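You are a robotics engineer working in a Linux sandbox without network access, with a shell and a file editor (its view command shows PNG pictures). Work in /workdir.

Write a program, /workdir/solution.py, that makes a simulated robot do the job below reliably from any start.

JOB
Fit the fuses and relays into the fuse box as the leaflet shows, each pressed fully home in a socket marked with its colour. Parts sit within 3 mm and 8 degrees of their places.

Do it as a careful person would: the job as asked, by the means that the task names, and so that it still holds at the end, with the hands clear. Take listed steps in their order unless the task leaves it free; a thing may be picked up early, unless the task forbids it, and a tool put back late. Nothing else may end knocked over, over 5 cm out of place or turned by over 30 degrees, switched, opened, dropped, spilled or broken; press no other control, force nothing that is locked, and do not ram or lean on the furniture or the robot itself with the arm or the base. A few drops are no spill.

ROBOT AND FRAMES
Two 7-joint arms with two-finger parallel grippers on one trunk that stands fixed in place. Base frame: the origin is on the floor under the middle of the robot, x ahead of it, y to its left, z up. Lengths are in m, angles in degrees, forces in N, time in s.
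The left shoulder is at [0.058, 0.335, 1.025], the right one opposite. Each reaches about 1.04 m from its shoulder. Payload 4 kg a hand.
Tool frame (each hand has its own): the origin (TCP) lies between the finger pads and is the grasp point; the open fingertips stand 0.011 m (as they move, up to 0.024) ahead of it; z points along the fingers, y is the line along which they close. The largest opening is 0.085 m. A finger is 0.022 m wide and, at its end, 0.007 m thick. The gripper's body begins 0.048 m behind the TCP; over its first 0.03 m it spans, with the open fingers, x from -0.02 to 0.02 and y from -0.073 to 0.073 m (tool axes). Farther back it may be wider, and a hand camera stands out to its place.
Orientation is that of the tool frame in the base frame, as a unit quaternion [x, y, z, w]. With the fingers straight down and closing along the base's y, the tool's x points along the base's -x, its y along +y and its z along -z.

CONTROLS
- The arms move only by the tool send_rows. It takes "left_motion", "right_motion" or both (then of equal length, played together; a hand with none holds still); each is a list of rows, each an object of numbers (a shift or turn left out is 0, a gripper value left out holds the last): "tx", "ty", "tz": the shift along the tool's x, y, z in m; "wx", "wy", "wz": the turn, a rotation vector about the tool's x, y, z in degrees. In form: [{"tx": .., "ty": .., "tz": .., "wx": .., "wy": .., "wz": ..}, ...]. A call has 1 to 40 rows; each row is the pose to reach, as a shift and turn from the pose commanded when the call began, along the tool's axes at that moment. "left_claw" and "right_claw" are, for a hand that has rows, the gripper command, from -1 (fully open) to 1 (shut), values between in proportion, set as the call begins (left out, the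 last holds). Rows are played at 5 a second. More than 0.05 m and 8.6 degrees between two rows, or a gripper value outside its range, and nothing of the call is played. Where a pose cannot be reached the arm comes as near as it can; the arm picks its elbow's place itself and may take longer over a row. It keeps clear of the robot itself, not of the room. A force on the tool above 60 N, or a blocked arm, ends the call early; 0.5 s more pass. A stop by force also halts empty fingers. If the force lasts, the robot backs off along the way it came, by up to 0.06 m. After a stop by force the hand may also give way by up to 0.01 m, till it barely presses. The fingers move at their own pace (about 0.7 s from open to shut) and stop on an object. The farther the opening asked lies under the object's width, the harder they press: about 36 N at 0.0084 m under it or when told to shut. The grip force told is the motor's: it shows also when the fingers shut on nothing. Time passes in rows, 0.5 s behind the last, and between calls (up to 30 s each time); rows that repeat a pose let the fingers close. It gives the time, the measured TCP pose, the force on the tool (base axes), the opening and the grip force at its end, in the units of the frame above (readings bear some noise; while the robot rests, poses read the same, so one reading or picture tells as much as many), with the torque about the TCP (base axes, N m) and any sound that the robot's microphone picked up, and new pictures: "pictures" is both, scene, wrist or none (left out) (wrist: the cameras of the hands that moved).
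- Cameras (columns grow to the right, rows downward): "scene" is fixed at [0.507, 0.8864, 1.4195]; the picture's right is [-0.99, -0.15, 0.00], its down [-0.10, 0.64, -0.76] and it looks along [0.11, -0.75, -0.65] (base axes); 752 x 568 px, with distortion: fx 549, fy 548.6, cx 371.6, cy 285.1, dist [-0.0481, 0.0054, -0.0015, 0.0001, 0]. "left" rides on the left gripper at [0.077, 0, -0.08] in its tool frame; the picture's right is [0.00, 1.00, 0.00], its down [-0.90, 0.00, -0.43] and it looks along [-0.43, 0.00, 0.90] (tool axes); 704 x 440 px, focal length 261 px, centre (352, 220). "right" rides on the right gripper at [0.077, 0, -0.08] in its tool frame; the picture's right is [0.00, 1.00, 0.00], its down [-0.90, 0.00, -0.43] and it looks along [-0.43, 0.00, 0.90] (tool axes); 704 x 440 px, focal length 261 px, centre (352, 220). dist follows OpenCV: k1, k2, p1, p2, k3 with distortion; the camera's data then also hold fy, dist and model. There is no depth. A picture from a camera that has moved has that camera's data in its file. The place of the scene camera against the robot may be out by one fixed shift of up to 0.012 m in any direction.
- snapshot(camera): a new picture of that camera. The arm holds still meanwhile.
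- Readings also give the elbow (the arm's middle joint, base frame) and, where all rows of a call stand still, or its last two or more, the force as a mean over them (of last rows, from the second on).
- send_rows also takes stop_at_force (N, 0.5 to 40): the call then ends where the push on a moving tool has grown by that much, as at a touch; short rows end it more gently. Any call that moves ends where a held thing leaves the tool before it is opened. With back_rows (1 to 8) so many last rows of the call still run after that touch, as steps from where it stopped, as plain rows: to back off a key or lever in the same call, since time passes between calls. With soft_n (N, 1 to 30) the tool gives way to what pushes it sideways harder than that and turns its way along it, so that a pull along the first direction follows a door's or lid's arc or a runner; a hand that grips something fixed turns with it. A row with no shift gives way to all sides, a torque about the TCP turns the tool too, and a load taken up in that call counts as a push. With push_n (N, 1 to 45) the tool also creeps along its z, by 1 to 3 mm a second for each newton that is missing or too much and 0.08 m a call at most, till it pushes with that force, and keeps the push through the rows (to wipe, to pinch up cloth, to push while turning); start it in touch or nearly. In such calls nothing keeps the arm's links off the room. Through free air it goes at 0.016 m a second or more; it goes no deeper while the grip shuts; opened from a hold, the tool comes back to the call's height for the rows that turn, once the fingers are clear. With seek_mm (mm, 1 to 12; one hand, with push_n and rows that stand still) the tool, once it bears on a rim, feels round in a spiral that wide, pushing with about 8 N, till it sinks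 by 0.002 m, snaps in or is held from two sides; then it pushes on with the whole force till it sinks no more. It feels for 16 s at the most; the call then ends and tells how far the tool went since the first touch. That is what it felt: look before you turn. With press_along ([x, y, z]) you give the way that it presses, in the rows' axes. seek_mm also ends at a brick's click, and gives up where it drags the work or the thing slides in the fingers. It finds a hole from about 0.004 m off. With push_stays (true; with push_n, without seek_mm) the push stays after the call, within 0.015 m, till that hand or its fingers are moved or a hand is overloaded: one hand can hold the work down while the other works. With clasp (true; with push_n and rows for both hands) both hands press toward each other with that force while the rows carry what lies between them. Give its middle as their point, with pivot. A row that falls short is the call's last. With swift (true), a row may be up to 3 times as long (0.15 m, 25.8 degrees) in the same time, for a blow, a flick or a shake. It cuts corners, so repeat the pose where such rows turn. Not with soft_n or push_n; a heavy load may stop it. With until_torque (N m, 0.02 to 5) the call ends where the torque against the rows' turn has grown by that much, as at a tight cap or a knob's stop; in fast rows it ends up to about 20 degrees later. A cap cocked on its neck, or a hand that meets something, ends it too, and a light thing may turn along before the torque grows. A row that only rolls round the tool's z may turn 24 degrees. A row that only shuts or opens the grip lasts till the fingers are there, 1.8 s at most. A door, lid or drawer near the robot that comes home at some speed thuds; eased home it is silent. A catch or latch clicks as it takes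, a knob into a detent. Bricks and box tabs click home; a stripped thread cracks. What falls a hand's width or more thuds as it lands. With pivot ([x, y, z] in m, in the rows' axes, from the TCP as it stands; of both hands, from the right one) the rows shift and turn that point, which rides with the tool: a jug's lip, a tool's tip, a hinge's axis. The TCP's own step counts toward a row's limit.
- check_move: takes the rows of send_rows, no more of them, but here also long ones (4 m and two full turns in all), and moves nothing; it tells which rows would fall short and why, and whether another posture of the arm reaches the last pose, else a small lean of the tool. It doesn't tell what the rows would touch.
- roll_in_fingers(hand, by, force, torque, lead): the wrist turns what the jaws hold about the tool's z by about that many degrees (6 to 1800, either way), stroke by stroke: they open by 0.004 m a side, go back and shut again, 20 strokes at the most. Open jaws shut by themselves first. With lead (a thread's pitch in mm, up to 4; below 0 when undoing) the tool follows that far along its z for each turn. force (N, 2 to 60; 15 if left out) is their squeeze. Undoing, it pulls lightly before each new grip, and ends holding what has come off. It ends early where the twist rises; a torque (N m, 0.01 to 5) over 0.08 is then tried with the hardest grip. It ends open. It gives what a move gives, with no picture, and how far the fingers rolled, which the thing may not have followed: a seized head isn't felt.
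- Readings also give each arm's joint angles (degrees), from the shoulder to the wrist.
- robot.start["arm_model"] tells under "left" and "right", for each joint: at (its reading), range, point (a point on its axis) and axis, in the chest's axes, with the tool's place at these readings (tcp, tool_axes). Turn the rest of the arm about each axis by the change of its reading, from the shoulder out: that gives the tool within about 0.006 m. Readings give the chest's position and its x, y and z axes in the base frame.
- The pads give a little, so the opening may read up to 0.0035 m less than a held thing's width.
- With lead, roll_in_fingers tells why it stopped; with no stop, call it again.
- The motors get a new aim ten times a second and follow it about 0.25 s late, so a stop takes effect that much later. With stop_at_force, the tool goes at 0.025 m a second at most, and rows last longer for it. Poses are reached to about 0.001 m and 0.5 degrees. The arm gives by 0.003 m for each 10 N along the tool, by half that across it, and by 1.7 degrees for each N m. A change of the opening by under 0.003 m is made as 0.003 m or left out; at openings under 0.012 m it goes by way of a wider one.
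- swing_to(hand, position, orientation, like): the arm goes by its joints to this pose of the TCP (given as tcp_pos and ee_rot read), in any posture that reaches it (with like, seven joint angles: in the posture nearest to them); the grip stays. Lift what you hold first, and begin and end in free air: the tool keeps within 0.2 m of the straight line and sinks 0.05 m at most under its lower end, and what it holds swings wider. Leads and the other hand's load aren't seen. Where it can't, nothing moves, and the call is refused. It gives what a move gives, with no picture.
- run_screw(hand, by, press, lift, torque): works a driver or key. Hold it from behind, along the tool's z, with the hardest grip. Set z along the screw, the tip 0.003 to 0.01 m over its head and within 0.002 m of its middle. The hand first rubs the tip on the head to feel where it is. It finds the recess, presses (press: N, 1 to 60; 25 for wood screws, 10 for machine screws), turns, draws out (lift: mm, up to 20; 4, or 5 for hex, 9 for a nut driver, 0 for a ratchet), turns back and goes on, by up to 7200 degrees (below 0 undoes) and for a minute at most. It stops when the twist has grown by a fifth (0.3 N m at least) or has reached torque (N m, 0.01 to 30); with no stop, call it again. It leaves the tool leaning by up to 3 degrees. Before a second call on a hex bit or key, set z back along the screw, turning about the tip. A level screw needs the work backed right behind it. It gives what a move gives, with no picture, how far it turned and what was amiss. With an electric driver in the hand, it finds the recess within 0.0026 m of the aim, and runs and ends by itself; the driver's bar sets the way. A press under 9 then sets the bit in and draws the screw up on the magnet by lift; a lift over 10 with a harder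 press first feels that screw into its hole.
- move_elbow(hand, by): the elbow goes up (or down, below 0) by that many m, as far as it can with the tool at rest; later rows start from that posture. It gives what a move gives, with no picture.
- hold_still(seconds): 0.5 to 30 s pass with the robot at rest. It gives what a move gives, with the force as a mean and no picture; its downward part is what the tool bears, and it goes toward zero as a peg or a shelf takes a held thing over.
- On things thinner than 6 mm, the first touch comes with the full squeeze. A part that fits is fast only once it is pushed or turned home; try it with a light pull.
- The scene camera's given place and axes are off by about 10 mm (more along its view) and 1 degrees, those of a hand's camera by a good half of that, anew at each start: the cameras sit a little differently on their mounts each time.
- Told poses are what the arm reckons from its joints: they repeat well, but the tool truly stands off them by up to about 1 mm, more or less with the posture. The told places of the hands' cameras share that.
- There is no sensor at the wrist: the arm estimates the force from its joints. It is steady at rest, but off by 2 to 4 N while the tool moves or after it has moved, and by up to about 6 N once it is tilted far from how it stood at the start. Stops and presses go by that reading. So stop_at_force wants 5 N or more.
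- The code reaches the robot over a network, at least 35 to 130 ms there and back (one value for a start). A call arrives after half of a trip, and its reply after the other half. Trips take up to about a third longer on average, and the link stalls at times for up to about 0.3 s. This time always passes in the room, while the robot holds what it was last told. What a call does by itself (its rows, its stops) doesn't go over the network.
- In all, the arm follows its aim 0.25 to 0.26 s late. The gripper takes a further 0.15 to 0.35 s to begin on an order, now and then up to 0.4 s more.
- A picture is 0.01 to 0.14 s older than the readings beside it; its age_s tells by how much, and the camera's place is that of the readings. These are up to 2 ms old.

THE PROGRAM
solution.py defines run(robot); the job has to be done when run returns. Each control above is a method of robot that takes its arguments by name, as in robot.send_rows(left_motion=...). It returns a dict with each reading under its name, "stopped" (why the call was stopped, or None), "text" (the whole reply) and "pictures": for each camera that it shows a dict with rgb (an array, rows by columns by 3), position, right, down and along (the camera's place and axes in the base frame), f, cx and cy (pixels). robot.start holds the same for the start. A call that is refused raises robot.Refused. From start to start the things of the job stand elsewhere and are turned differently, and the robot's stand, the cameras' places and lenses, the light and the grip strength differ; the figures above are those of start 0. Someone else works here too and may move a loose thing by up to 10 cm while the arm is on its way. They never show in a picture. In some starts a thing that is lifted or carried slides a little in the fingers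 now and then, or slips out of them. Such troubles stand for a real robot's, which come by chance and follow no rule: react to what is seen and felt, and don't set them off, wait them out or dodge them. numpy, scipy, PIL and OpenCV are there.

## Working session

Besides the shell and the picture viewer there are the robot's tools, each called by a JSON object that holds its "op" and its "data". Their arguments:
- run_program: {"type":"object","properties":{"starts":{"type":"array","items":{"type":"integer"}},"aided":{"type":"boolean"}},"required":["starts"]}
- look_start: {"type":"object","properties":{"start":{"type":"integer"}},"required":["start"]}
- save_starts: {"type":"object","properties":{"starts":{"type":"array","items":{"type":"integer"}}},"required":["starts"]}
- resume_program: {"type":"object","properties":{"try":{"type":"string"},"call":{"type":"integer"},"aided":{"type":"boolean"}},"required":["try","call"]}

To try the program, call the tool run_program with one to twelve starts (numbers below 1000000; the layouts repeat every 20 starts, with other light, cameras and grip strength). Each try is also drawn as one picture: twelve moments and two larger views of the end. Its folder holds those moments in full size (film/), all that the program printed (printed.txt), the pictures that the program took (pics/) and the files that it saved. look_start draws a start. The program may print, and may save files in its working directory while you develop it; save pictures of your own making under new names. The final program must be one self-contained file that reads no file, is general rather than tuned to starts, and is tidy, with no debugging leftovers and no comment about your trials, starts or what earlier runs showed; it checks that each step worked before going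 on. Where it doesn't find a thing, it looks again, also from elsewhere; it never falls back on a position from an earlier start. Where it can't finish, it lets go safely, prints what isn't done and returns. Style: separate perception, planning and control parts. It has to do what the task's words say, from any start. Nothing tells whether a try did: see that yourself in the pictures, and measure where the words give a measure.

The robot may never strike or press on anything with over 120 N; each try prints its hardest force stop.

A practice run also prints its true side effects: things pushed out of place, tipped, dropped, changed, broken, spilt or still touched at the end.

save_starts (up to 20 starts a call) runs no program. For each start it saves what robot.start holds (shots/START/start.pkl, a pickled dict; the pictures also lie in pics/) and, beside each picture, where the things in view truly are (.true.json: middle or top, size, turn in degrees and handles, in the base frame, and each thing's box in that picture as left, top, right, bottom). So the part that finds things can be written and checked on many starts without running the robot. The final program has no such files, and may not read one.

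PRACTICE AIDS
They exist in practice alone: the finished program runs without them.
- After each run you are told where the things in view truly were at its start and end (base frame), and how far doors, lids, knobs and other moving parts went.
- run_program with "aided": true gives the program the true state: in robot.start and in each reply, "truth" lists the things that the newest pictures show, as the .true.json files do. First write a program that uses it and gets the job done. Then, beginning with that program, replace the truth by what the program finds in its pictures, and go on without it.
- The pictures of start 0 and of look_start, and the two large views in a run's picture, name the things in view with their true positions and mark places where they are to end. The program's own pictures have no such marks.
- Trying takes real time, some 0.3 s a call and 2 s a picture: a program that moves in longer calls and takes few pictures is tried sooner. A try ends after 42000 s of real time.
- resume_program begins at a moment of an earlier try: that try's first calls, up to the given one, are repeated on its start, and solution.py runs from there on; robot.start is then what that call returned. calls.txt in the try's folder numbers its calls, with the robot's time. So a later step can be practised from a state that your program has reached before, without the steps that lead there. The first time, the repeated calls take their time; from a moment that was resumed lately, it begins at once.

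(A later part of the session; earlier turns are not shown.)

```bash
cd /workdir && cat dev/src/a_model.py dev/src/f_arm.py
```

```text
"""Fit the fuses and relays into the fuse box, in the leaflet's order.

Each part is found with the hand cameras, taken by its edges with the hand held low, stood on its
blades, aimed at its socket while the other hand's camera watches, and pushed until it snaps home.
A part that cannot be taken that way where it lies is first laid down on a free spot of the tray.

The file has four parts: models, perception, planning and control.
"""
import itertools
from dataclasses import dataclass
from functools import cached_property, lru_cache

import cv2
import numpy as np
from scipy.optimize import least_squares, linear_sum_assignment
from scipy.spatial.transform import Rotation

# ======================================================================================
# Models: poses, parts, the box on its tray, the gripper
# ======================================================================================

MM = 0.001
UP = np.array([0.0, 0.0, 1.0])
HANDS = {"left": 1, "right": -1}
NO_POINTS = np.empty((0, 3))


def unit(v):
    v = np.asarray(v, float)
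    return v / np.maximum(np.linalg.norm(v, axis=-1, keepdims=True), 1e-12)


def turn(rotvec):
    """Rotation matrices of rotation vectors (radians), of any leading shape."""
    rotvec = np.asarray(rotvec, float)
    return Rotation.from_rotvec(rotvec.reshape(-1, 3)).as_matrix().reshape(rotvec.shape[:-1] + (3, 3))


def turn_of(rot):
    """Rotation vectors (radians) of rotation matrices."""
    return Rotation.from_matrix(rot.reshape(-1, 3, 3)).as_rotvec().reshape(rot.shape[:-1])


def about(axis, degrees):
    return turn(np.radians(degrees)[..., None] * np.asarray(axis, float))


def pose(rot=np.eye(3), place=(0, 0, 0)):
    """4 x 4 poses from rotations and places, broadcast against each other."""
    rot, place = np.asarray(rot, float), np.asarray(place, float)
    out = np.zeros(np.broadcast_shapes(rot.shape[:-2], place.shape[:-1]) + (4, 4))
    out[..., :3, :3], out[..., :3, 3], out[..., 3, 3] = rot, place, 1
    return out


def inverse(frame):
    rot = np.swapaxes(frame[..., :3, :3], -1, -2)
    return pose(rot, -(rot @ frame[..., :3, 3:])[..., 0])


def apply(frame, points):
    """Points (n x 3) carried by one pose or by each of many."""
    return points @ np.swapaxes(frame[..., :3, :3], -1, -2) + frame[..., None, :3, 3]


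def shifted(frame, by):
    return pose(frame[..., :3, :3], frame[..., :3, 3] + by)


def raised(frame, height):
    return shifted(frame, height * UP)


def gap_between(a, b):
    """Distance (m) and angle (degrees) between two poses."""
    return (np.linalg.norm(a[:3, 3] - b[:3, 3]),
            np.degrees(np.linalg.norm(turn_of(a[:3, :3].T @ b[:3, :3]))))


def tool_axes(heading, tilt, camera_up=True):
    """Tool leaning from straight down by tilt toward heading (degrees), its camera above or below."""
    down = np.diag([1.0, -1.0, -1.0]) if camera_up else np.diag([-1.0, 1.0, -1.0])
    return about(UP, heading) @ about([0, -1, 0], tilt) @ down


@dataclass(frozen=True)
class Block:
    """A cuboid along the axes of its frame."""
    low: tuple
    high: tuple

    @classmethod
    def mm(cls, xs, ys, zs):
        spans = np.sort(np.array([xs, ys, zs], float)) * MM
        return cls(tuple(spans[:, 0]), tuple(spans[:, 1]))

    @property
    def corners(self):
        return np.array(list(itertools.product(*zip(self.low, self.high))))

    def holds(self, points, margin=0.0):
        return ((points > np.subtract(self.low, margin)) & (points < np.add(self.high, margin))).all(-1)


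@dataclass
class Taper:
    """A solid between two rectangles, with its corners in the order of a block's."""
    corners: np.ndarray

    @classmethod
    def mm(cls, *ends):
        """Each end: half the width along x, the span along y, and z."""
        return cls(MM * np.array([[side * ends[k][0], ends[k][1][j], ends[k][2]]
                                  for side in (-1, 1) for j in (0, 1) for k in (0, 1)]))


def skin(solids, step):
    """Points on the surfaces of blocks and tapers, about step apart."""
    clouds = []
    for solid in solids:
        corners = solid.corners.reshape(2, 2, 2, 3)
        counts = [int(np.linalg.norm(np.diff(corners, axis=a), axis=-1).max() / step) + 2 for a in range(3)]
        shares = np.stack(np.meshgrid(*(np.linspace(0, 1, count) for count in counts)), -1).reshape(-1, 3)
        shares = shares[((shares == 0) | (shares == 1)).any(1)]
        clouds.append(np.einsum("ni,nj,nk,ijkc->nc", *np.stack([1 - shares.T, shares.T], -1), corners))
    return np.vstack(clouds)


@dataclass(frozen=True)
class Kind:
    """A sort of part. Its frame: origin in the middle of the body, x toward the blades, y across them."""
    name: str
    body: Block
    blades: tuple
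    nubs: tuple
    collar: tuple
    turns: int

    @property
    def half(self):
        return np.array(self.body.high)

    @property
    def tip(self):
        return self.blades[0].high[0]

    @property
    def blade_length(self):
        return self.tip - self.half[0]

    @property
    def plug(self):
        """The cuboid round all the blades."""
        corners = np.vstack([b.corners for b in self.blades])
        return Block(tuple(corners.min(0)), tuple(corners.max(0)))

    @property
    def symmetries(self):
        return pose(about([1, 0, 0], np.arange(self.turns) * 360.0 / self.turns))


def fuse_kind(name, half, tip, blade_span, nub_tip, collar):
    x, y, z = half
    return Kind(name, Block.mm((-x, x), (-y, y), (-z, z)),
                tuple(Block.mm((x, tip), np.multiply(s, blade_span), (-0.4, 0.4)) for s in (1, -1)),
                (Block.mm((x, nub_tip), (-blade_span[0], blade_span[0]), (-0.8, 0.8)),),
                tuple(np.multiply(collar, MM)), 2)


SMALL = fuse_kind("fuse", (6.15, 9.5, 2.5), 12.85, (2.1, 7.4), 11.5, (10.5, 4.4, 7.7))
LARGE = fuse_kind("large fuse", (10.7, 14.1, 4.5), 23.4, (3.7, 11.8), 21.0, (15.4, 5.8, 13.4))
RELAY = Kind("relay", Block.mm((-13.1, 13.1), (-13.9, 13.9), (-13.9, 13.9)),
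             tuple(Block.mm((13.1, 24.6), *spans) for s in (1, -1)
                   for spans in (((-3.2, 3.2), (7.1 * s, 8.3 * s)), ((7.1 * s, 8.3 * s), (-3.2, 3.2)))),
             (), (14.55 * MM, 14.55 * MM, 12.5 * MM), 4)
KINDS = (RELAY, LARGE, SMALL)


@dataclass(eq=False)
class Socket:
    """A socket in the box frame: origin in the middle of the box's top, x away from the robot, z up."""
    kind: Kind
    colour: str
    place: tuple
    label: tuple
    step: int
    filled: bool = False

    def __str__(self):
        return f"{self.colour} {self.kind.name} (step {self.step})"

    @property
    def seat(self):
        """Pose of a part that is home."""
        blades_down = np.array([[0, 1, 0], [0, 0, -1], [-1, 0, 0]])
        return pose(blades_down, [*self.place, self.kind.collar[2] + self.kind.half[0]])

    @property
    def collar(self):
        (x, y), (hx, hy, top) = self.place, self.kind.collar
        return Block((x - hx, y - hy, 0.0), (x + hx, y + hy, top))

    @property
    def part_block(self):
        """The body of a part that is home."""
        corners = apply(self.seat, self.kind.body.corners)
        return Block(tuple(corners.min(0)), tuple(corners.max(0)))

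    @property
    def bright_blocks(self):
        """The label, and the fitted part or else the mouth with its contacts."""
        (x, y, hx, hy), collar = self.label, self.collar
        mouth = Block((*collar.low[:2], collar.high[2]), collar.high)
        return [Block((x - hx, y - hy, 0.0), (x + hx, y + hy, 0.0)), self.part_block if self.filled else mouth]


def box_blocks(sockets):
    """What stands on the box."""
    return [socket.collar for socket in sockets] + [socket.part_block for socket in sockets if socket.filled]


def leaflet_sockets():
    """The sockets in the leaflet's order, each with its label (middle and half sizes)."""
    rows = [(RELAY, colour, (53.8, y), (33.0, y, hx, hy), 2)
            for colour, y, hx, hy in (("purple", -90, 3.9, 12.0), ("yellow", -30, 4.85, 10.1),
                                      ("green", 30, 4.3, 9.9), ("grey", 90, 4.7, 12.15))]
    rows += [(LARGE, colour, (x, y), (x - 6.05, y + 15.05 * side, 4.75, 7.77), 3)
             for colour, x, y, side in (("red", 1.9, -56.2, 1), ("orange", -48.1, -56.2, 1),
                                        ("orange", 1.9, -86.2, -1), ("blue", -48.1, -86.2, -1))]
    for step, x, colours in ((4, -4.3, "yellow tan green red blue"), (5, -50.4, "green yellow tan blue red")):
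        for y, colour in zip(-4.15 + 26.07 * np.arange(5), colours.split()):
            rows.append((SMALL, colour, (x, y), (x - 18.1, y, 4.77, 5.53 if colour == "tan" else 7.8), step))
    return [Socket(kind, colour, tuple(np.multiply(place, MM)), tuple(np.multiply(label, MM)), step)
            for kind, colour, place, label, step in rows]


@dataclass(eq=False)
class Part:
    """A loose part: its pose in the box frame, how well it was seen, and its paint."""
    kind: Kind
    frame: np.ndarray
    quality: float
    paint: complex
    colour: str = ""

    def __str__(self):
        return f"{self.colour} {self.kind.name}"

    @property
    def place(self):
        return self.frame[:3, 3]

    def overlaps(self, other):
        """Whether the two could not both be where they were seen."""
        for a, b in ((self, other), (other, self)):
            core = np.vstack([0.55 * a.kind.body.corners, np.zeros(3)])
            points = apply(inverse(b.frame) @ a.frame, core)
            if b.kind.body.holds(points).any() or b.kind.plug.holds(points, 2 * MM)[-1]:
                return True
        return False


TABLE_Z, FLOOR_Z = -44 * MM, -39 * MM
TRAY = Block.mm((-159, 180.5), (-419, 419), (-44, -39))
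RIMS = [Block.mm(xs, ys, (-44, -31)) for xs, ys in (((-159, -155.6), (-419, 419)), ((177, 180.5), (-419, 419)),
                                                    ((-159, 180.5), (415.8, 419)), ((-159, 180.5), (-419, -415.8)))]
RAILS = ([Block.mm((x - 2.7, x + 2.7), (184.6, 364.7), (-39, -30)) for x in (40.3, 31.9, -19.6, -28.1, -79.6, -88.2)]
         + [Block.mm((x - 2.7, x + 2.7), (-385, -180), (-39, z))
            for x, z in ((14.7, -25.8), (-10, -25.8), (-72.4, -24.6), (-82.9, -24.6))])
PLATE = Block.mm((-94, 98), (-140, 140), (-39, -31))
HOUSING = Block.mm((-80, 84), (-121.5, 121.5), (-34, 0))
FITTINGS = ([Block.mm((x - 5, x + 5), (y - 5, y + 5), (-34, -28)) for x in (-53, 57) for y in (-130, 130)]
            + [Block.mm((82, 97), (y - 12, y + 12), (-34, -7)) for y in (-60, 60)])
BEHIND_BOX = Block.mm((84, 200), (-165, 165), (-44, 60))
WORK_AREA = Block.mm((-215, 200), (-680, 680), (-44, 60))

FULL_OPENING = 0.0853
CAMERA_IN_TOOL = pose(np.array([[0, 1, 0], [-0.903, 0, -0.4296], [-0.4296, 0, 0.903]]).T, [0.077, 0, -0.08])
HAND_BODY = [Block.mm((-20, 20), (-40, 40), (-95, -55)), Block.mm((-37, 37), (-22, 22), (-230, -92)),
             Block.mm((-24, 24), (-38, 38), (-230, -92)), Block.mm((-53, -30), (-21, 21), (-119, -80)),
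             Block.mm((56, 89), (-21, 21), (-113, -80)), Block.mm((37, 73), (-46, 46), (-180, -120)),
             Block.mm((-44, 44), (-44, 44), (-350, -230))]


def fingertip_z(opening):
    """How far the fingertips stand ahead of the TCP; the fingers swing on links."""
    return np.sqrt(0.0575 ** 2 - (0.037 - (FULL_OPENING - opening) / 2) ** 2) - 0.033


def finger_solids(opening):
    """The pads with their backs, and the links that carry them."""
    y, z, shut = opening / 2 / MM, fingertip_z(opening) / MM, 1 - opening / FULL_OPENING
    knee_y, knee_z = 62.1 - 6.7 * shut ** 2, 24 * shut - 87.6
    pads, links = [], []
    for s in (1, -1):
        def span(inner, outer):
            return s * inner, s * outer
        pads += [Block.mm((-11, 11), span(y, y + 7), (z - 37.5, z)),
                 Block.mm((-7.5, 7.5), span(y + 7, y + 12.5), (z - 42, z - 5))]
        links += [Taper.mm((13.5, span(y + 7, y + 14), z - 37), (13.5, span(y + 7, y + 31), z - 46)),
                  Taper.mm((13.5, span(y + 13, y + 31), z - 46), (13.5, span(knee_y - 7, knee_y + 8), knee_z)),
                  Taper.mm((17, span(y, y + 13), z - 39), (19.5, span(7, 24), -83)),
                  Block.mm((-14, 14), span(25, knee_y + 7), (-94, knee_z + 6))]
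    return pads, links


# ======================================================================================
# Control: one arm
# ======================================================================================

STIFFNESS = 1500.0
HOVER = 0.04
BERTH = 0.028


class Hitch(Exception):
    """A step did not go as planned; the job recovers and tries again."""


class Arm:
    """One arm with its hand and camera. Poses and forces are in the box frame; load is what it holds (tool frame)."""

    def __init__(self, robot, hand, base):
        self.robot, self.hand, self.side = robot, hand, HANDS[hand]
        self.chain = Chain(robot.start, hand, base)
        self.calibration, self.mask_margin = Calibration(base), 20
        self.other = None
        self.reading = robot.start
        self.load = NO_POINTS

    def read(self, name):
        return np.array(self.reading[f"{self.hand}_{name}"])

    @property
    def told(self):
        """The tool's pose in the robot's base frame."""
        return pose(Rotation.from_quat(self.read("ee_rot")).as_matrix(), self.read("tcp_pos"))

    @property
    def pose(self):
        return self.calibration.tool(self.told, self.chain.leverage(self.joints))

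    @property
    def mount(self):
        return self.calibration.frames()[0]

    @property
    def joints(self):
        return np.radians(self.read("joint angles"))

    @property
    def opening(self):
        return float(self.read("opening"))

    @property
    def force(self):
        return self.chain.base[:3, :3] @ self.read("wrist_force")

    @property
    def rest(self):
        return self.chain.base @ pose(tool_axes(-25 * self.side, 20), [0.42, 0.5 * self.side, 0.98])

    @property
    def is_at_rest(self):
        return gap_between(self.pose, self.rest)[0] < 0.02

    def rows(self, path, origin=None):
        """Rows toward the poses. Taken from the measured pose, they also make up for the arm's last miss."""
        steps = inverse(self.pose if origin is None else origin) @ np.array(path)
        values = np.hstack([steps[:, :3, 3], np.degrees(turn_of(steps[:, :3, :3]))])
        return {f"{self.hand}_motion": [dict(zip(("tx", "ty", "tz", "wx", "wy", "wz"), row)) for row in values.tolist()]}

    def call(self, control, **arguments):
        try:
            return getattr(self.robot, control)(**arguments)
        except self.robot.Refused as refusal:
            raise Hitch(f"the {self.hand} arm refused: {refusal}") from refusal

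    def send(self, path, opening=None, origin=None, **options):
        """One call along the path; an opening of 0 grips. Tells why it was stopped, if it was."""
        if opening is not None:
            options[f"{self.hand}_claw"] = float(np.clip(1 - 2 * opening / FULL_OPENING, -1, 1))
        self.reading = self.call("send_rows", **self.rows(path, origin), **options)
        return self.reading["stopped"]

    def glide(self, goal, step=0.015, **options):
        return self.send(straight_path(self.pose, goal, step), **options)

    def set_fingers(self, opening):
        """Opens or shuts the fingers and waits until they stand."""
        for _ in range(4):
            before = self.opening
            self.send([self.pose] * 3, opening)
            if abs(self.opening - (opening or before)) < MM or not opening and self.read("grasp_force") > 15:
                return

    def play(self, path, opening=None):
        """Follows a path through free air, in as many calls as it takes."""
        while len(path):
            turned = np.array([gap_between(self.pose, p)[1] for p in path[:40]])
            count = int(np.argmax(np.r_[turned, 180] > 165))
            stopped = self.send(path[:count], opening)
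            if stopped or gap_between(self.pose, path[count - 1])[0] > 0.012:
                raise Hitch(f"the {self.hand} arm did not get where it was sent ({stopped or 'out of reach'})")
            path = path[count:]

    def reaches(self, path):
        """Asks the robot whether the arm can follow the path."""
        some = np.array(path)[::-1][::len(path) // 40 + 1][::-1]
        try:
            return "fall short" not in self.call("check_move", **self.rows(some))["text"]
        except Hitch:
            return False

    def travel(self, goal, terrain, opening=None, then=()):
        """Goes to the goal over everything in the way, in a posture that also reaches the poses in then."""
        wide, goals = terrain.widened(BERTH), np.array([goal, *then])
        if not self.can_reach(goals):
            raise Hitch(f"the {self.hand} arm does not reach there")
        self.raise_elbow(beyond=50)
        if self.try_routes(goals, wide, opening, make_room=True):
            return
        if self.raise_elbow(beyond=10) and self.try_routes(goals, wide, opening, make_room=True):
            return
        self.change_posture(goal, wide)
        if not self.try_routes(goals, wide, opening, make_room=True):
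            raise Hitch(f"there is no way for the {self.hand} arm")

    def try_routes(self, goals, wide, opening=None, make_room=False):
        """Goes to the first of the goals if there is a way; with make_room the other arm may be sent out of it."""
        widths = {round(width / MM) for width in (self.opening, opening) if width is not None}
        cloud = np.vstack([self.load] + [hand_cloud(width) for width in widths])
        for path, trail in itertools.islice(routes(self.chain, self.joints, self.pose, goals, wide, cloud), 5):
            if make_room and not self.passes(trail):
                make_room = False
                self.other.retire(wide)
            if self.passes(trail) and self.reaches([*path, *goals[1:]]):
                self.play(path, opening)
                return True
        return False

    def passes(self, trail):
        return arms_apart(self.chain, trail, self.other.chain, self.other.joints).min() > 0.012

    def retire(self, wide):
        """Goes to its own side of the table, if there is a way."""
        if not self.is_at_rest and not self.try_routes(self.rest[None], wide):
            self.raise_elbow(beyond=10)
            self.try_routes(self.rest[None], wide)

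    def raise_elbow(self, beyond):
        """Brings the elbow back up if it has swung down by more than that many degrees. Tells whether it had."""
        if self.chain.swivel(self.joints) < beyond:
            return False
        dbg("note", text=f"ELBOW{self.hand[0]}{self.chain.swivel(self.joints):.0f}")
        self.reading = self.call("move_elbow", hand=self.hand, by=0.3)
        return True

    def change_posture(self, goal, wide):
        """Swings, high over the tray, into the posture that suits the goal."""
        self.other.retire(wide)
        near, high = (pose(end[:3, :3], [min(end[0, 3], -0.06), end[1, 3], 0.18]) for end in (self.pose, goal))
        if not self.try_routes(near[None], wide):
            self.glide(raised(self.pose, max(0.18 - self.pose[2, 3], 0)), 0.04)
        like = self.chain.follow([straight_path(goal, high)], self.chain.postures(goal[None])[0])[0][0][-1]
        told = inverse(self.chain.base) @ self.chain.forward(like[None])[0][0]
        dbg("swing", hand=self.hand, goal=goal)
        self.reading = self.call("swing_to", hand=self.hand, position=told[:3, 3].tolist(),
                                 orientation=Rotation.from_matrix(told[:3, :3]).as_quat().tolist(),
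                                 like=np.degrees(like).tolist())

    def sight(self, edges):
        return Sight(self.told, self.chain.leverage(self.joints), edges)

    def learn(self, sights, opening=None):
        self.calibration.learn(sights, opening)
        self.chain.base = self.calibration.frames()[1]
        dbg("learn", hand=self.hand, state=self.calibration.state, guessed=self.calibration.guessed_base)

    def move_box(self, box):
        """Takes the box's newly found pose as the box frame."""
        self.calibration.guessed_base = inverse(box) @ self.calibration.guessed_base
        self.calibration.allow_for_creep(3 * MM)
        self.chain.base = self.calibration.frames()[1]
        dbg("learn", hand=self.hand, state=self.calibration.state, guessed=self.calibration.guessed_base)

    def can_reach(self, goal):
        return bool(np.isfinite(self.chain.strains(goal)).all())

    def look(self):
        """A view from the hand's camera, with both hands and the other arm masked out."""
        view = View(self.call("snapshot", camera=self.hand)["pictures"][self.hand], self.pose @ self.mount)
        pads, links = finger_solids(self.opening)
        view.hide(pads, self.pose, self.mask_margin)
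        view.hide(links + HAND_BODY[:1], self.pose, self.mask_margin + 4)
        view.hide(sum(finger_solids(self.other.opening), HAND_BODY), self.other.pose, self.mask_margin + 3)
        middles, radii = self.other.chain.spheres(self.other.joints[None])
        limbs = np.linalg.norm(middles[0] - self.other.pose[:3, 3], axis=1) > 0.2
        view.hide_spheres(middles[0, limbs], radii[limbs])
        return view


class Push:
    """Presses an arm's tool straight down against the arm's own springiness, and lets up again at the end.

    It keeps the tool's orientation and gives way sideways, so that the tray is not shoved.
    """

    def __init__(self, arm):
        self.arm, self.start, self.aim, self.idle = arm, arm.pose, arm.pose, arm.force
        self.snapped = False

    def __enter__(self):
        return self

    def __exit__(self, *_):
        if self.aim is not None:
            self.arm.send(straight_path(self.aim, self.arm.pose, 0.015), origin=self.aim)

    @property
    def force(self):
        return self.arm.force - self.idle

    @property
    def sunk(self):
        return self.start[2, 3] - self.arm.pose[2, 3]

    def deeper(self, by, sway=0.0):
        """Aims lower; with sway, it then rubs to and fro along the box's x so that the blades find their slot."""
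        aside = 0.8 * self.force * [1, 1, 0] / STIFFNESS * (self.force[2] > 5)
        rot = self.start[:3, :3] @ self.arm.pose[:3, :3].T @ self.aim[:3, :3]
        origin, self.aim = self.aim, pose(rot, self.aim[:3, 3] + aside - by * UP)
        rubs = [shifted(self.aim, [share * sway, 0, 0]) for share in (-0.5, -1, -1, -0.3, 0.4, 1, 1, 0.4, 0) if sway]
        stopped = self.arm.send([*straight_path(origin, self.aim, 3 * MM), *rubs], origin=origin)
        self.snapped |= any(sound in str(self.arm.reading.get("heard")) for sound in ("snap", "click"))
        dbg("push", sunk=self.sunk, force=self.force, off=(self.arm.pose - self.start)[:3, 3] * 1e3,
            turn=gap_between(self.arm.pose, self.start)[1], snapped=self.snapped, sway=sway)
        if stopped:
            self.aim = None

    def home(self, depth, lead_in=-np.inf):
        """Pushes ever harder until the part snaps in, it is stopped or at its limit, or the tool has sunk by depth.

        The limit is low as long as the tool has not sunk by lead_in.
        """
        for _ in range(16):
            limit = 47 if self.sunk > lead_in else 22
            if self.snapped or self.aim is None or self.force[2] > limit or self.sunk > depth:
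                break
            self.deeper(4 * MM)
```

```bash
cd /workdir && cat dev/src/e_plan.py dev/src/d_kin.py
```

```text
@lru_cache(maxsize=16)
def grip_clouds(width, opening):
    """Points on the pads' corners, the pads, the links and the hand's body, as it shuts from opening to width."""
    (shut, links), (spread, wide_links) = finger_solids(width), finger_solids(opening)
    return (np.vstack([block.corners for block in shut + spread]), skin(shut[::2] + spread, 3 * MM),
            skin(links + wide_links, 4 * MM), skin(HAND_BODY, 8 * MM))


class Room:
    """The space that the terrain leaves for a hand that opens by spread and may sink a little into the ground."""

    def __init__(self, terrain, margin, spread, sink):
        self.near, self.wide = terrain.widened(margin), terrain.widened(margin + 5 * MM)
        self.spread, self.sink = spread, sink

    def takes_pads(self, tools, width):
        fits = np.ones(len(tools), bool)
        for cloud in grip_clouds(width, width + self.spread)[:2]:
            fits[fits] = self.near.clearance(tools[fits], cloud) > -self.sink
        return fits

    def takes_hand(self, tools, width):
        links, body = grip_clouds(width, width + self.spread)[2:]
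        return (self.near.clearance(tools, links) > 2 * MM) & (self.wide.clearance(tools, body) > 4 * MM)


class Grips:
    """The sound ways to hold a kind of part, as tool poses in the part's frame.

    With skew 0 the pads lie on the part's sides, as they must to push it home. With another skew
    they close at that angle and pinch whatever sticks out farthest. The merit grows with the share
    that they cover. The overhang is how far they stand out beyond the face on which the part would
    be laid. Grips of one group come from the same direction.
    """

    def __init__(self, kind, skew):
        self.kind, self.skew, thickness = kind, skew, kind.half[2]
        first, closing, second = about(UP, skew).T
        surface = skin([kind.body, *kind.blades], thickness / 3.5)
        along = surface @ closing
        faces = surface[along > along.max() - 0.5 * MM], surface[along < along.min() + 0.5 * MM]
        self.width, middle = np.ptp(along), closing * (along.max() + along.min()) / 2
        enough = 0.75 if skew else 0.25 if kind is SMALL else 0.4
        steps = np.arange(-24 * MM, 24 * MM, max(0.9 * MM, thickness / 5))
        asides, depths = (grid.ravel() for grid in np.meshgrid(steps, steps))
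        rows = []
        for angle, side in itertools.product(np.radians(range(30, 151, 10) if skew else range(0, 181, 6)), (1, -1)):
            ahead = np.cos(angle) * first + np.sin(angle) * second
            across = np.cross(side * closing, ahead)
            covers = [np.clip(np.minimum(11 * MM - np.abs(face @ across - asides[:, None]),
                                         depths[:, None] - face @ ahead) / (1.5 * MM), 0, 1) for face in faces]
            share = np.minimum(covers[0].mean(1), covers[1].mean(1)) / enough
            lopsided = np.abs(covers[0] @ faces[0][:, 2]) / (covers[0].sum(1) + 1e-9) / thickness
            off_centre = np.abs(asides - np.mean([face.mean(0) for face in faces], 0) @ across) * bool(skew)
            keep = (share > 0.55) & (depths < (surface @ ahead).max() + 4 * MM)
            tips = middle + asides[keep, None] * across + depths[keep, None] * ahead
            tools = pose(np.column_stack([across, side * closing, ahead]), tips - fingertip_z(self.width) * ahead)
            merits = np.minimum(share, 0.8 + 0.2 * share) - 0.5 * lopsided - 30 * off_centre
            rows.append((tools, merits[keep], tips[:, 2] + 11 * MM * abs(across[2]) - thickness, [len(rows)] * len(tips)))
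        self.tools, self.merits, self.overhangs, self.groups = (np.concatenate(each) for each in zip(*rows))
        self.for_pushing = self.tools[:, 0, 2] > np.cos(np.radians(50))
        self.for_laying = (self.tools[:, 2, 2] > 0.48) & (self.overhangs < 2.5 * MM)

    def at(self, frames, room, among):
        """Of the grips among, those whose pads have room on a part at one of the frames, with that frame and the tool pose."""
        among = np.flatnonzero(among)
        frame, grip = np.nonzero(frames[:, 2, :3] @ self.tools[among, :3, 2].T < -np.sin(np.radians(26)))
        tools = frames[frame] @ self.tools[among[grip]]
        fits = np.flatnonzero(np.abs(tools[:, 2, 1]) < 0.6)
        fits = fits[room.takes_pads(tools[fits], self.width)]
        return among[grip[fits]], frame[fits], tools[fits]

    def best_at(self, frames, room, among):
        """For each frame and direction the best grip for which the whole hand has room, and its tool pose."""
        grip, frame, tools = self.at(frames, room, among)
        order = np.argsort(-self.merits[grip])
        best = order[np.unique(self.groups[grip][order] * len(frames) + frame[order], return_index=True)[1]]
        best = best[room.takes_hand(tools[best], self.width)]
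        return grip[best], tools[best]


@lru_cache(maxsize=None)
def grips_of(kind, skew=0):
    return Grips(kind, skew)


@dataclass
class Plan:
    """Where the tool takes hold of a part and where it lets go. The fingers come with the given opening."""
    arm: "Arm"
    part: Part
    pick: np.ndarray
    put: np.ndarray
    grip: np.ndarray
    width: float
    opening: float
    merit: float

    @property
    def least_width(self):
        """Below this opening the fingers do not hold the part as planned; pinched askew, it may turn square."""
        return (self.width if abs(self.grip[1, 1]) > 0.99 else 2 * self.part.kind.half[:2].min()) - 3.5 * MM


RELEASE = 5 * MM
STROKE = 25 * MM


def lean(tools):
    """How far tools point away from straight down, in degrees."""
    return np.degrees(np.arccos(np.clip(-tools[..., 2, 2], -1, 1)))


def ranked(plans):
    return sorted((plan for plan in plans if np.isfinite(plan.merit)), key=lambda plan: -plan.merit)


def seatings(socket, terrain, among):
    """The best of the grips among with which a part can be pushed home in the socket, and their tool poses."""
    grips = grips_of(socket.kind)
    room = Room(terrain, 2 * MM, RELEASE, -0.4 * MM)
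    return grips.best_at(socket.seat @ socket.kind.symmetries, room, among & grips.for_pushing)


def has_room(put, kind, terrain):
    """Whether a hand that has pushed a part home at that pose is clear of its surroundings."""
    room, width = Room(terrain, MM, RELEASE, 0.0), 2 * kind.half[1]
    return room.takes_pads(put[None], width)[0] and room.takes_hand(put[None], width)[0]


def plan_fits(part, socket, terrain, arms):
    """The ways to take the part from where it lies straight into the socket, the best first."""
    grips, room, plans = grips_of(part.kind), Room(terrain, 2 * MM, 8 * MM, 0.6 * MM), []
    for frame in part.frame @ part.kind.symmetries:
        free = grips.at(frame[None], room, grips.for_pushing)[0]
        grip, puts = seatings(socket, terrain, np.isin(np.arange(len(grips.tools)), free))
        fits = room.takes_hand(frame @ grips.tools[grip], grips.width)
        grip, picks, puts = grip[fits], frame @ grips.tools[grip[fits]], puts[fits]
        for arm in arms:
            strain = arm.chain.strains(picks) + arm.chain.strains(puts)
            merits = grips.merits[grip] - 0.3 * strain - 0.008 * np.abs(lean(puts) - 30)
            plans += [Plan(arm, part, *poses, grips.width, grips.width + room.spread, merit)
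                      for *poses, merit in zip(picks, puts, grips.tools[grip], merits)]
    return ranked(plans)


def free_spots(kind, terrain):
    """Poses of a part lying flat on open, level ground."""
    places = np.array(list(itertools.product(np.arange(-0.125, 0.15, 0.015), np.arange(-0.5, 0.501, 0.02), [0.0])))
    places[:, 2] = ground_z(places)
    around = terrain.widened(kind.half[1] + 0.018).under(places)
    places = places[(around < places[:, 2] + MM) & (places[:, 2] < 0)] + kind.half[2] * UP
    return pose(about(UP, np.arange(0, 360, 30.0)) @ about([1, 0, 0], 180), places[:, None]).reshape(-1, 4, 4)


def handy_spots(part, socket, terrain, arms, avoid):
    """Free spots with their merits: high where an arm could take the part on to its socket."""
    grips, spots = grips_of(part.kind), free_spots(part.kind, terrain)
    merits = -2 - 3 * np.linalg.norm(spots[:, :2, 3] - [-0.05, 0.2 * np.sign(socket.place[1] + 0.02)], axis=1)
    grip, puts = seatings(socket, terrain, grips.for_laying & (grips.overhangs < 0.5 * MM) & (grips.tools[:, 2, 0] < 0))
    coarse, cloud = terrain.widened(0.014), hand_cloud(round(grips.width / MM) + 8)
    for arm in arms:
        strain = arm.chain.strains(puts) + 0.02 * np.abs(lean(puts) - 32)
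        if np.isfinite(strain).any():
            picks = spots @ grips.tools[grip[strain.argmin()]]
            some = np.flatnonzero(arm.chain.within_reach(picks))
            some = some[coarse.clearance(picks[some], cloud[cloud[:, 2] < -0.01]) > 6 * MM]
            some = some[::len(some) // 250 + 1]
            merits[some] = np.maximum(merits[some], -0.5 * (strain.min() + arm.chain.strains(picks[some])))
    off_tray, behind_box = spots[:, 2, 3] - part.kind.half[2] < FLOOR_Z - MM, BEHIND_BOX.holds(spots[:, :3, 3])
    for tool in avoid:
        merits -= np.linalg.norm(spots[:, :3, 3] - tool[:3, 3], axis=1) < 0.04
    return spots, merits - 0.5 * off_tray - 9 * behind_box - 1.5 * np.linalg.norm(spots[:, :3, 3] - part.place, axis=1)


def best_laying(arm, tools, merits, width, room):
    """Of the tool poses at the spots, the best for which there is room and reach, with its merit."""
    some = np.flatnonzero(arm.chain.within_reach(tools))
    some = some[np.argsort(-merits[some])[:40]]
    some = some[room.takes_pads(tools[some], width)]
    some = some[room.takes_hand(tools[some], width)][:12]
    worth = merits[some] - 0.3 * arm.chain.strains(tools[some])
    return (tools[some[worth.argmax()]], worth.max()) if len(some) else (None, -np.inf)


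def plan_moves(part, socket, terrain, arms, avoid):
    """The ways to lay the part down where it is easier to take, away from the tool poses to avoid, the best first."""
    spots, spot_merits = handy_spots(part, socket, terrain, arms, avoid)
    spot_room = Room(terrain, 4 * MM, 8 * MM, 0.0)
    roomy, tight = Room(terrain, 2 * MM, 8 * MM, 0.6 * MM), Room(terrain, 1 * MM, 4 * MM, 0.6 * MM)
    for room, skews in itertools.product((roomy, tight), ([0], range(15, 180, 15))):
        takes = []
        for grips in (grips_of(part.kind, skew) for skew in skews):
            grip, picks = grips.best_at(part.frame @ part.kind.symmetries, room, grips.for_laying)
            for arm in arms:
                merits = grips.merits[grip] - 0.3 * arm.chain.strains(picks) - 0.003 * lean(picks)
                takes += [(merit, arm, grips, i, pick) for merit, i, pick in zip(merits, grip, picks) if np.isfinite(merit)]
        takes, plans = sorted(takes, key=lambda take: -take[0]), []
        for merit, arm, grips, i, pick in takes[::len(takes) // 20 + 1]:
            tools = shifted(spots @ grips.tools[i], (max(grips.overhangs[i], 0) + 0.4 * MM) * UP)
            put, worth = best_laying(arm, tools, spot_merits, grips.width, spot_room)
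            plans.append(Plan(arm, part, pick, put, grips.tools[i], grips.width, grips.width + room.spread, merit + worth))
        if ranked(plans):
            return ranked(plans)
    return []


def fingertip_at(places, axes):
    """Poses of a leaning tool whose shut fingers have their lowest edge at the places."""
    return pose(axes, places - axes @ [-11 * MM, 0, fingertip_z(0)])


def plan_drags(part, terrain, arms):
    """The ways to draw a part into the open with the slanted end of the shut fingers laid over its far edge."""
    body = apply(part.frame, skin([part.kind.body], MM))
    top, foot = body[body[:, 2] > body[:, 2].max() - MM], part.place + 0.8 * (body - part.place)
    slant, overlap, shares = 25.0, 2 * MM, np.linspace(0, 1, 6)
    rings = (about(UP, np.arange(0, 360, 15.0))[:, :, 0] * np.linspace(1.3, 2.5, 4)[:, None, None]).reshape(-1, 3)
    rooms, plans = [Room(terrain, margin, 0.0, 0.0) for margin in (0.0, MM, 2 * MM)], []
    for heading, offset in itertools.product(range(0, 360, 15), np.linspace(-0.8, 0.8, 7) * part.kind.half[1]):
        way, aside, _ = about(UP, heading).T
        under = top[np.abs((top - part.place) @ aside - offset) < 6 * MM] - part.place
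        path = shares[:, None] * STROKE * way
        if not len(under) or terrain.clearance(pose(place=path[1:]), foot).min() < -MM:
            continue
        edge = part.place + ((under @ way).min() - overlap) * way + offset * aside
        edge[2] = top[:, 2].max() - overlap * np.tan(np.radians(slant))
        tools = fingertip_at(edge + path, tool_axes(heading, slant))
        leeway = sum(room.takes_pads(tools[:3], 0.0).all() for room in rooms)
        if leeway and rooms[0].takes_hand(tools, 0.0).all():
            around = part.place + path[-1] + rings * part.kind.half[1]
            merit = 3 * np.mean(terrain.under(around) < body[:, 2].min() + MM) + 0.3 * leeway - 30 * abs(offset)
            plans.append((merit, tools[0], tools[-1]))
    plans = sorted(plans, key=lambda plan: -plan[0])[:30]
    return ranked(Plan(arm, part, pick, put, inverse(part.frame) @ pick, 0.0, 0.0, merit - 0.3 * strain)
                  for arm in arms
                  for (merit, pick, put), strain in zip(plans, arm.chain.strains(np.array([plan[1] for plan in plans]))))


def plan_press(socket, arms):
    """The arm and tool pose that put the shut fingers' edge on the top of a part that is home."""
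    top = np.array([*socket.place, socket.part_block.high[2]])
    tools = fingertip_at(top, np.array([tool_axes(heading, tilt) for heading in (0, 20, -20) for tilt in (10, 18, 26)]))
    costs = np.array([arm.chain.strains(tools) + 0.02 * lean(tools) for arm in arms])
    arm, tool = np.unravel_index(costs.argmin(), costs.shape)
    return arms[arm], tools[tool]


def side_step(arm, tool, terrain):
    """A pose beside the tool's that gives its camera a second, different sight of what lies under it."""
    tools = shifted(tool, 0.055 * np.outer([1, -1], unit(tool[:3, 1] * [1, 1, 0])))
    lifts = np.maximum(0.02 - terrain.widened(0.015).clearance(tools, hand_cloud(40)), 0)
    tools = shifted(tools, lifts[:, None] * UP)
    return tools[np.argmin(arm.chain.strains(tools) + 20 * lifts)]


def watch_poses(watcher, holder, kind, frame, blocks, terrain):
    """Poses from which the watcher's camera sees the held part well and from another side than the holder's."""
    tool, points = holder.pose, apply(frame, skin([kind.body, kind.plug], kind.half[2]))
    target = apply(frame, np.array([[kind.half[0], 0, 0]]))[0]
    axes = np.array([tool_axes(heading, tilt) for heading in range(-120, 121, 15) for tilt in (45, 60, 75)])
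    tools = np.concatenate([looking_at(target, axes, distance) for distance in (0.18, 0.21, 0.25, 0.3)])
    tools = tools[terrain.widened(0.02).clearance(tools, hand_cloud(round(FULL_OPENING / MM))) > 0.015]
    eyes = (tools @ CAMERA_IN_TOOL)[:, :3, 3]
    hand = finger_solids(holder.opening + MM)[0] + HAND_BODY + [Block.mm((-20, 20), (-60, 60), (-90, -18))]
< truncated lines 268-280 >
...==============================
# Planning: reach, clearance, grasps
# ======================================================================================

class Chain:
    """Kinematics of one arm, from the robot's own arm model. base is the robot's pose in the box frame."""

    SEEDS = np.radians([[0, 40, swivel, 75, 0, 55, roll] for swivel in (-25, 20) for roll in (-110, 0, 120)])

    def __init__(self, start, hand, base):
        self.base, self.side = base, HANDS[hand]
        model = start["arm_model"][hand]
        chest = pose(np.array(start["chest axes"]).T, start["chest position"])
        self.zero = np.radians(model["at"])
        self.low, self.high = np.radians(model["range"]).T + np.radians([[7], [-7]])
        self.low[3] += np.radians(8)
        self.points = apply(chest, np.array(model["point"]))
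        self.axes = unit(np.array(model["axis"]) @ chest[:3, :3].T)
        self.tool = chest @ pose(turn(turn_of(np.array(model["tool_axes"]).T)), model["tcp"])
        self.cross = np.cross(np.eye(3), self.axes[:, None])

    def forward(self, joints):
        """Tool poses, joint places and joint axes for rows of joint angles."""
        count = len(joints)
        angles = (joints - self.zero)[..., None, None]
        steps = np.eye(3) + np.sin(angles) * self.cross + (1 - np.cos(angles)) * (self.cross @ self.cross)
        rot, shift = np.tile(self.base[:3, :3], (count, 1, 1)), self.base[:3, 3]
        points, axes = np.empty((count, 7, 3)), np.empty((count, 7, 3))
        for i in range(7):
            points[:, i], axes[:, i] = rot @ self.points[i] + shift, rot @ self.axes[i]
            rot = rot @ steps[:, i]
            shift = points[:, i] - rot @ self.points[i]
        return pose(rot, shift) @ self.tool, points, axes

    def jacobian(self, joints):
        tools, points, axes = self.forward(joints)
        return tools, np.concatenate([np.cross(axes, tools[:, None, :3, 3] - points), axes], 2).transpose(0, 2, 1)

    def leverage(self, joints):
        """How a small turn of each joint shifts and turns the tool along its own axes."""
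        tools, jac = self.jacobian(joints[None])
        return np.kron(np.eye(2), tools[0, :3, :3].T) @ jac[0]

    def bend(self, joints):
        """Each joint's angle as a share of its range, from -1 to 1."""
        return (2 * joints - self.low - self.high) / (self.high - self.low)

    def strain(self, joints):
        """How awkward postures are: joints near their ends, the elbow swung aside, the wrist straight or bent back."""
        back = np.clip(1 - joints[..., 5] / 0.45, 0, 1) + (joints[..., 4] / 2.4) ** 4
        return (self.bend(joints) ** 4).sum(-1) + 0.3 * joints[..., 2] ** 2 + 0.4 * back

    def swivel(self, joints):
        """How far the elbow has swung away from its highest place, in degrees."""
        shoulder, elbow, wrist = self.forward(joints[None])[1][0, [1, 3, 5]]
        normal, upright = (unit(np.cross(wrist - shoulder, way)) for way in (elbow - shoulder, UP))
        return np.degrees(np.arccos(np.clip(normal @ upright, -1, 1)))

    def solve(self, goals, joints, rounds=30, easing=0.15):
        """Damped least squares from the given joints; returns the joints and what is left of the error.

        With easing the joints also keep away from their ends.
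        """
        scale = np.array([1, 1, 1, 0.3, 0.3, 0.3])
        for left in range(rounds, -1, -1):
            tools, jac = self.jacobian(joints)
            miss = scale * np.concatenate([goals[:, :3, 3] - tools[:, :3, 3],
                                           turn_of(goals[:, :3, :3] @ tools[:, :3, :3].transpose(0, 2, 1))], 1)
            size = np.linalg.norm(miss, axis=1)
            if not left:
                return joints, size
            jac, bend = jac * scale[:, None], self.bend(joints) * bool(easing)
            free = (jac * np.clip(1 - bend ** 6, 0.02, 1)[:, None]).transpose(0, 2, 1)
            ease = -easing * (left > 4) * (bend ** 3 + bend * [0, 0, 2, 0, 0.2, 0, 0])
            miss = miss * np.minimum(1, 0.12 / (size + 1e-9))[:, None] - (jac @ ease[..., None])[..., 0]
            step = (free @ np.linalg.solve(jac @ free + 1e-4 * np.eye(6), miss[..., None]))[..., 0] + ease
            step *= np.minimum(1, 0.5 / (np.abs(step).max(1, keepdims=True) + 1e-9))
            joints = np.clip(joints + step, self.low, self.high)

    def within_reach(self, goals):
        """A quick test: whether the wrist would stand neither too near to the shoulder nor too far from it."""
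        wrists = apply(goals, apply(inverse(self.tool), self.points[5:6]))[:, 0]
        distance = np.linalg.norm(wrists - apply(self.base, self.points[1:2]), axis=1)
        return (distance > 0.25) & (distance < 0.725)

    def postures(self, goals):
        """The easiest posture for each goal and its cost, which is infinite out of reach."""
        seeds = len(self.SEEDS)
        joints, miss = self.solve(np.repeat(goals, seeds, 0), np.tile(self.SEEDS, (len(goals), 1)))
        cost = np.where(miss < MM, self.strain(joints), np.inf).reshape(-1, seeds)
        best = cost.argmin(1)
        return joints.reshape(-1, seeds, 7)[np.arange(len(goals)), best], cost.min(1)

    def strains(self, goals):
        """How hard each goal is on the arm, the more so across the body; infinite out of reach."""
        goals = goals.reshape(-1, 4, 4)
        costs, near = np.full(len(goals), np.inf), self.within_reach(goals)
        if near.any():
            costs[near] = self.postures(goals[near])[1]
        across = np.maximum(-self.side * apply(inverse(self.base), goals[:, :3, 3])[:, 1], 0)
        return costs + (across / 0.27) ** 4

    def follow(self, paths, joints):
        """For each path the postures along it, with the joints moving as little as they can, and the largest miss."""
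        rows = np.arange(max(map(len, paths)))
        joints, steps = np.tile(joints, (len(paths), 1)), []
        for goals in np.stack([path[np.minimum(rows, len(path) - 1)] for path in paths], 1):
            steps.append(self.solve(goals, joints, rounds=3, easing=0.0))
            joints = steps[-1][0]
        trails, misses = (np.stack(each, 1) for each in zip(*steps))
        return [trail[:len(path)] for trail, path in zip(trails, paths)], misses.max(1)

    def sweeps(self, joints, goal):
        """The tool's paths to the goal if all joints turned evenly, one for each way the wrist can be bent there."""
        best = self.postures(goal[None])[0][0]
        mirrored = (best * [1, 1, 1, 1, 1, -1, 1] + np.pi * np.array([1, 1, 1, 1, 2, 1, 2])) % (2 * np.pi) - np.pi
        paths = []
        for end in self.solve(np.array([goal, goal]), np.clip([best, mirrored], self.low, self.high), 12, 0.05)[0]:
            tools = self.forward(np.linspace(joints, end, 100))[0]
            turns = np.linalg.norm(turn_of(tools[1:, :3, :3] @ tools[:-1, :3, :3].transpose(0, 2, 1)), axis=1)
            rows = np.cumsum(np.maximum(np.linalg.norm(np.diff(tools[:, :3, 3], axis=0), axis=1) / 0.04, turns / 0.13))
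            shares = np.interp(eased(int(rows[-1]) + 2) * rows[-1], np.r_[0, rows], np.linspace(0, 1, 100))
            path = self.forward(joints + shares[:, None] * (end - joints))[0]
            if gap_between(path[-1], goal)[0] < MM and gap_between(path[-1], goal)[1] < 0.3:
                paths.append(np.concatenate([path[:-1], goal[None]]))
        return paths

    def spheres(self, joints):
        """Middles and radii of spheres that enclose the arm and its hand, for rows of joint angles."""
        tools, points, _ = self.forward(joints)
        share = np.linspace(0, 1, 6)[:, None]
        limbs = [points[:, None, a] * (1 - share) + points[:, None, b] * share for a, b in ((1, 3), (3, 5))]
        hand = MM * np.array([[0, 0, 5, 30], [0, 38, -15, 28], [0, -38, -15, 28], [0, 40, -60, 36], [0, -40, -60, 36],
                              [72, 0, -98, 30], [-30, 0, -100, 36], [0, 0, -110, 42], [50, 22, -150, 38],
                              [50, -22, -150, 38], [0, 0, -160, 45], [0, 0, -210, 50], [0, 0, -260, 55]])
        return np.concatenate(limbs + [apply(tools, hand[:, :3])], 1), np.r_[np.full(12, 0.06), hand[:, 3]]


def arms_apart(chain, joints, other_chain, other_joints):
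    """The gap between one arm in each of several postures and the other arm."""
    (mine, my_radii), (theirs, their_radii) = chain.spheres(joints), other_chain.spheres(other_joints[None])
    apart = np.linalg.norm(mine[:, :, None] - theirs[:, None], axis=-1) - my_radii[:, None] - their_radii
    return apart.min((1, 2))


def eased(count):
    """Shares of a way for count rows, with a slow end."""
    steps = np.r_[np.ones(max(count - 2, 0)), [0.7, 0.3][-min(count, 2):]]
    return np.cumsum(steps) / steps.sum()


def straight_path(start, goal, step=0.045, extra_roll=0.0, pivot=(0, 0, 0)):
    """Poses from start to goal. The pivot (tool frame) goes straight; the tool tips over and rolls on the way."""
    z0, z1 = start[:3, 2], goal[:3, 2]
    tip = unit(np.cross(z0, z1)) * np.arctan2(np.linalg.norm(np.cross(z0, z1)), z0 @ z1)
    roll = turn_of((turn(tip) @ start[:3, :3]).T @ goal[:3, :3])[2] + extra_roll
    begin, end = apply(np.array([start, goal]), np.array([pivot], float))[:, 0]
    angle = np.hypot(np.linalg.norm(tip), roll)
    rows = max((np.linalg.norm(end - begin) + angle * np.linalg.norm(pivot)) / step, np.degrees(angle) / 8.2)
    share = eased(int(np.ceil(rows)) + 1)[:, None]
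    rot = turn(share * tip) @ start[:3, :3] @ turn(share * roll * UP)
    return pose(rot, begin + share * (end - begin) - rot @ pivot)


def looking_at(target, axes, distance):
    """The tool pose with the given axes whose camera looks at target from that distance."""
    camera = axes @ CAMERA_IN_TOOL[:3, :3]
    return pose(axes, target - camera[..., 2] * distance - axes @ CAMERA_IN_TOOL[:3, 3])


@lru_cache(maxsize=64)
def hand_cloud(opening_mm):
    """A few points on the hand's surface, in the tool frame."""
    pads, links = finger_solids(opening_mm * MM)
    return np.vstack([skin(pads, 12 * MM), skin(links + HAND_BODY, 25 * MM)])


class Terrain:
    """A height map of the table, the tray, the box and the parts, in the box frame."""

    ORIGIN, SIZE = np.array([-0.35, -0.85]), (750, 1700)

    def __init__(self, heights=None):
        if heights is None:
            xs = self.ORIGIN[0] + MM * np.arange(self.SIZE[0], dtype=np.float32)
            leaflet = np.clip((xs - TRAY.high[0]) * 1.7, 0, 0.27)
            self.heights = np.repeat((TABLE_Z + leaflet)[:, None], self.SIZE[1], 1).astype(np.float32)
            self.add([TRAY, PLATE, HOUSING, *RIMS, *RAILS, *FITTINGS, *box_blocks(leaflet_sockets())])
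        else:
            self.heights = heights

    def cells(self, points):
        index = np.int32((points[..., :2] - self.ORIGIN) / MM + 0.5)
        return np.clip(index[..., 0], 0, self.SIZE[0] - 1), np.clip(index[..., 1], 0, self.SIZE[1] - 1)

    def add(self, blocks, frame=np.eye(4)):
        for block in blocks:
            corners = apply(frame, block.corners)
            outline = cv2.convexHull(np.stack(self.cells(corners)[::-1], 1))
            left, top, width, height = cv2.boundingRect(outline)
            mask = cv2.fillConvexPoly(np.zeros((height, width), np.uint8), outline - [left, top], 1) > 0
            patch = self.heights[top:top + height, left:left + width]
            patch[mask] = np.maximum(patch[mask], corners[:, 2].max())

    def with_parts(self, parts):
        terrain = Terrain(self.heights.copy())
        for part in parts:
            terrain.add([part.kind.body, part.kind.plug], part.frame)
        return terrain

    def widened(self, by):
        return Terrain(cv2.dilate(self.heights, np.ones((2 * round(by / MM) + 1,) * 2, np.uint8)))

    def under(self, points):
        return self.heights[self.cells(points)]

    def clearance(self, frames, cloud):
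        """How far the cloud, carried by each frame, could sink before it touches."""
        gaps = []
        for some in np.array_split(frames, len(frames) * len(cloud) // 200000 + 1):
            points = apply(some, cloud)
            gaps.append((points[..., 2] - self.under(points)).min(-1))
        return np.concatenate(gaps)


def arched(path, terrain, cloud, margin=0.025):
    """The path raised clear of the terrain, leaving its first pose and reaching its last one vertically."""
    need = np.maximum(margin - terrain.clearance(path, cloud), 0)
    order = np.arange(len(path))
    lift = np.maximum(need[None] - 0.012 * np.maximum(np.abs(order - order[:, None]) - 1, 0), 0).max(1)
    poses = [path[0]]
    for target in [*shifted(path, lift[:, None] * UP), path[-1]]:
        distance, angle = gap_between(poses[-1], target)
        if distance > 0.048:
            pieces = int(distance / 0.04) + 1
            way = (target - poses[-1])[:3, 3]
            poses += [shifted(poses[-1], way * k / pieces) for k in range(1, pieces)]
        if distance > 0.1 * MM or angle > 0.02:
            poses.append(target)
    return np.array(poses[1:] + [path[-1]])


def routes(chain, joints, start, goals, terrain, cloud):
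    """Ways from start to the first goal from which the arm can go on to the others, each with the arm's postures.

    The tool may have to roll the long way round or go by a stop, so that no joint meets its end.
    """
    def feasible(ways):
        paths = [arched(np.concatenate([start[None], way]), terrain, cloud) for way in ways]
        trails, misses = chain.follow([np.concatenate([path, goals]) for path in paths], joints)
        for path, trail, miss in zip(paths, trails, misses):
            limbs = chain.spheres(trail)[0][:, :12]
            if miss < 0.004 and (limbs[..., 2] - terrain.under(limbs)).min() > 0.075:
                off_table = np.maximum(min(start[0, 3], goals[0, 0, 3], TRAY.low[0]) - path[:, 0, 3].min(), 0)
                yield chain.strain(trail[-1]) + len(path) / 50 + 10 * off_table, path, trail

    def rolling(a, b):
        return sorted((straight_path(a, b, extra_roll=roll) for roll in (0, 2 * np.pi, -2 * np.pi)), key=len)[:2]

    found = sorted(feasible(rolling(start, goals[0]) + chain.sweeps(joints, goals[0])), key=lambda route: route[0])
    fair = chain.postures(goals[-1:])[1][0] + 1.2
    yield from (route[1:] for route in found if route[0] < fair)
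    middle = (start[:3, 3] + goals[0][:3, 3]) / 2
    place = [min(middle[0], -0.02), middle[1], max(middle[2], 0.08)]
    stops = [pose(tool_axes(heading, tilt), place) for heading, tilt in ((0, 10), (70, 35), (-70, 35))]
    detours = [np.concatenate(legs) for stop in stops
               for legs in itertools.product(rolling(start, stop)[:1] + chain.sweeps(joints, stop), rolling(stop, goals[0]))]
    others = [route for route in found if route[0] >= fair] + list(feasible(detours))
    yield from (route[1:] for route in sorted(others, key=lambda route: route[0]))
```

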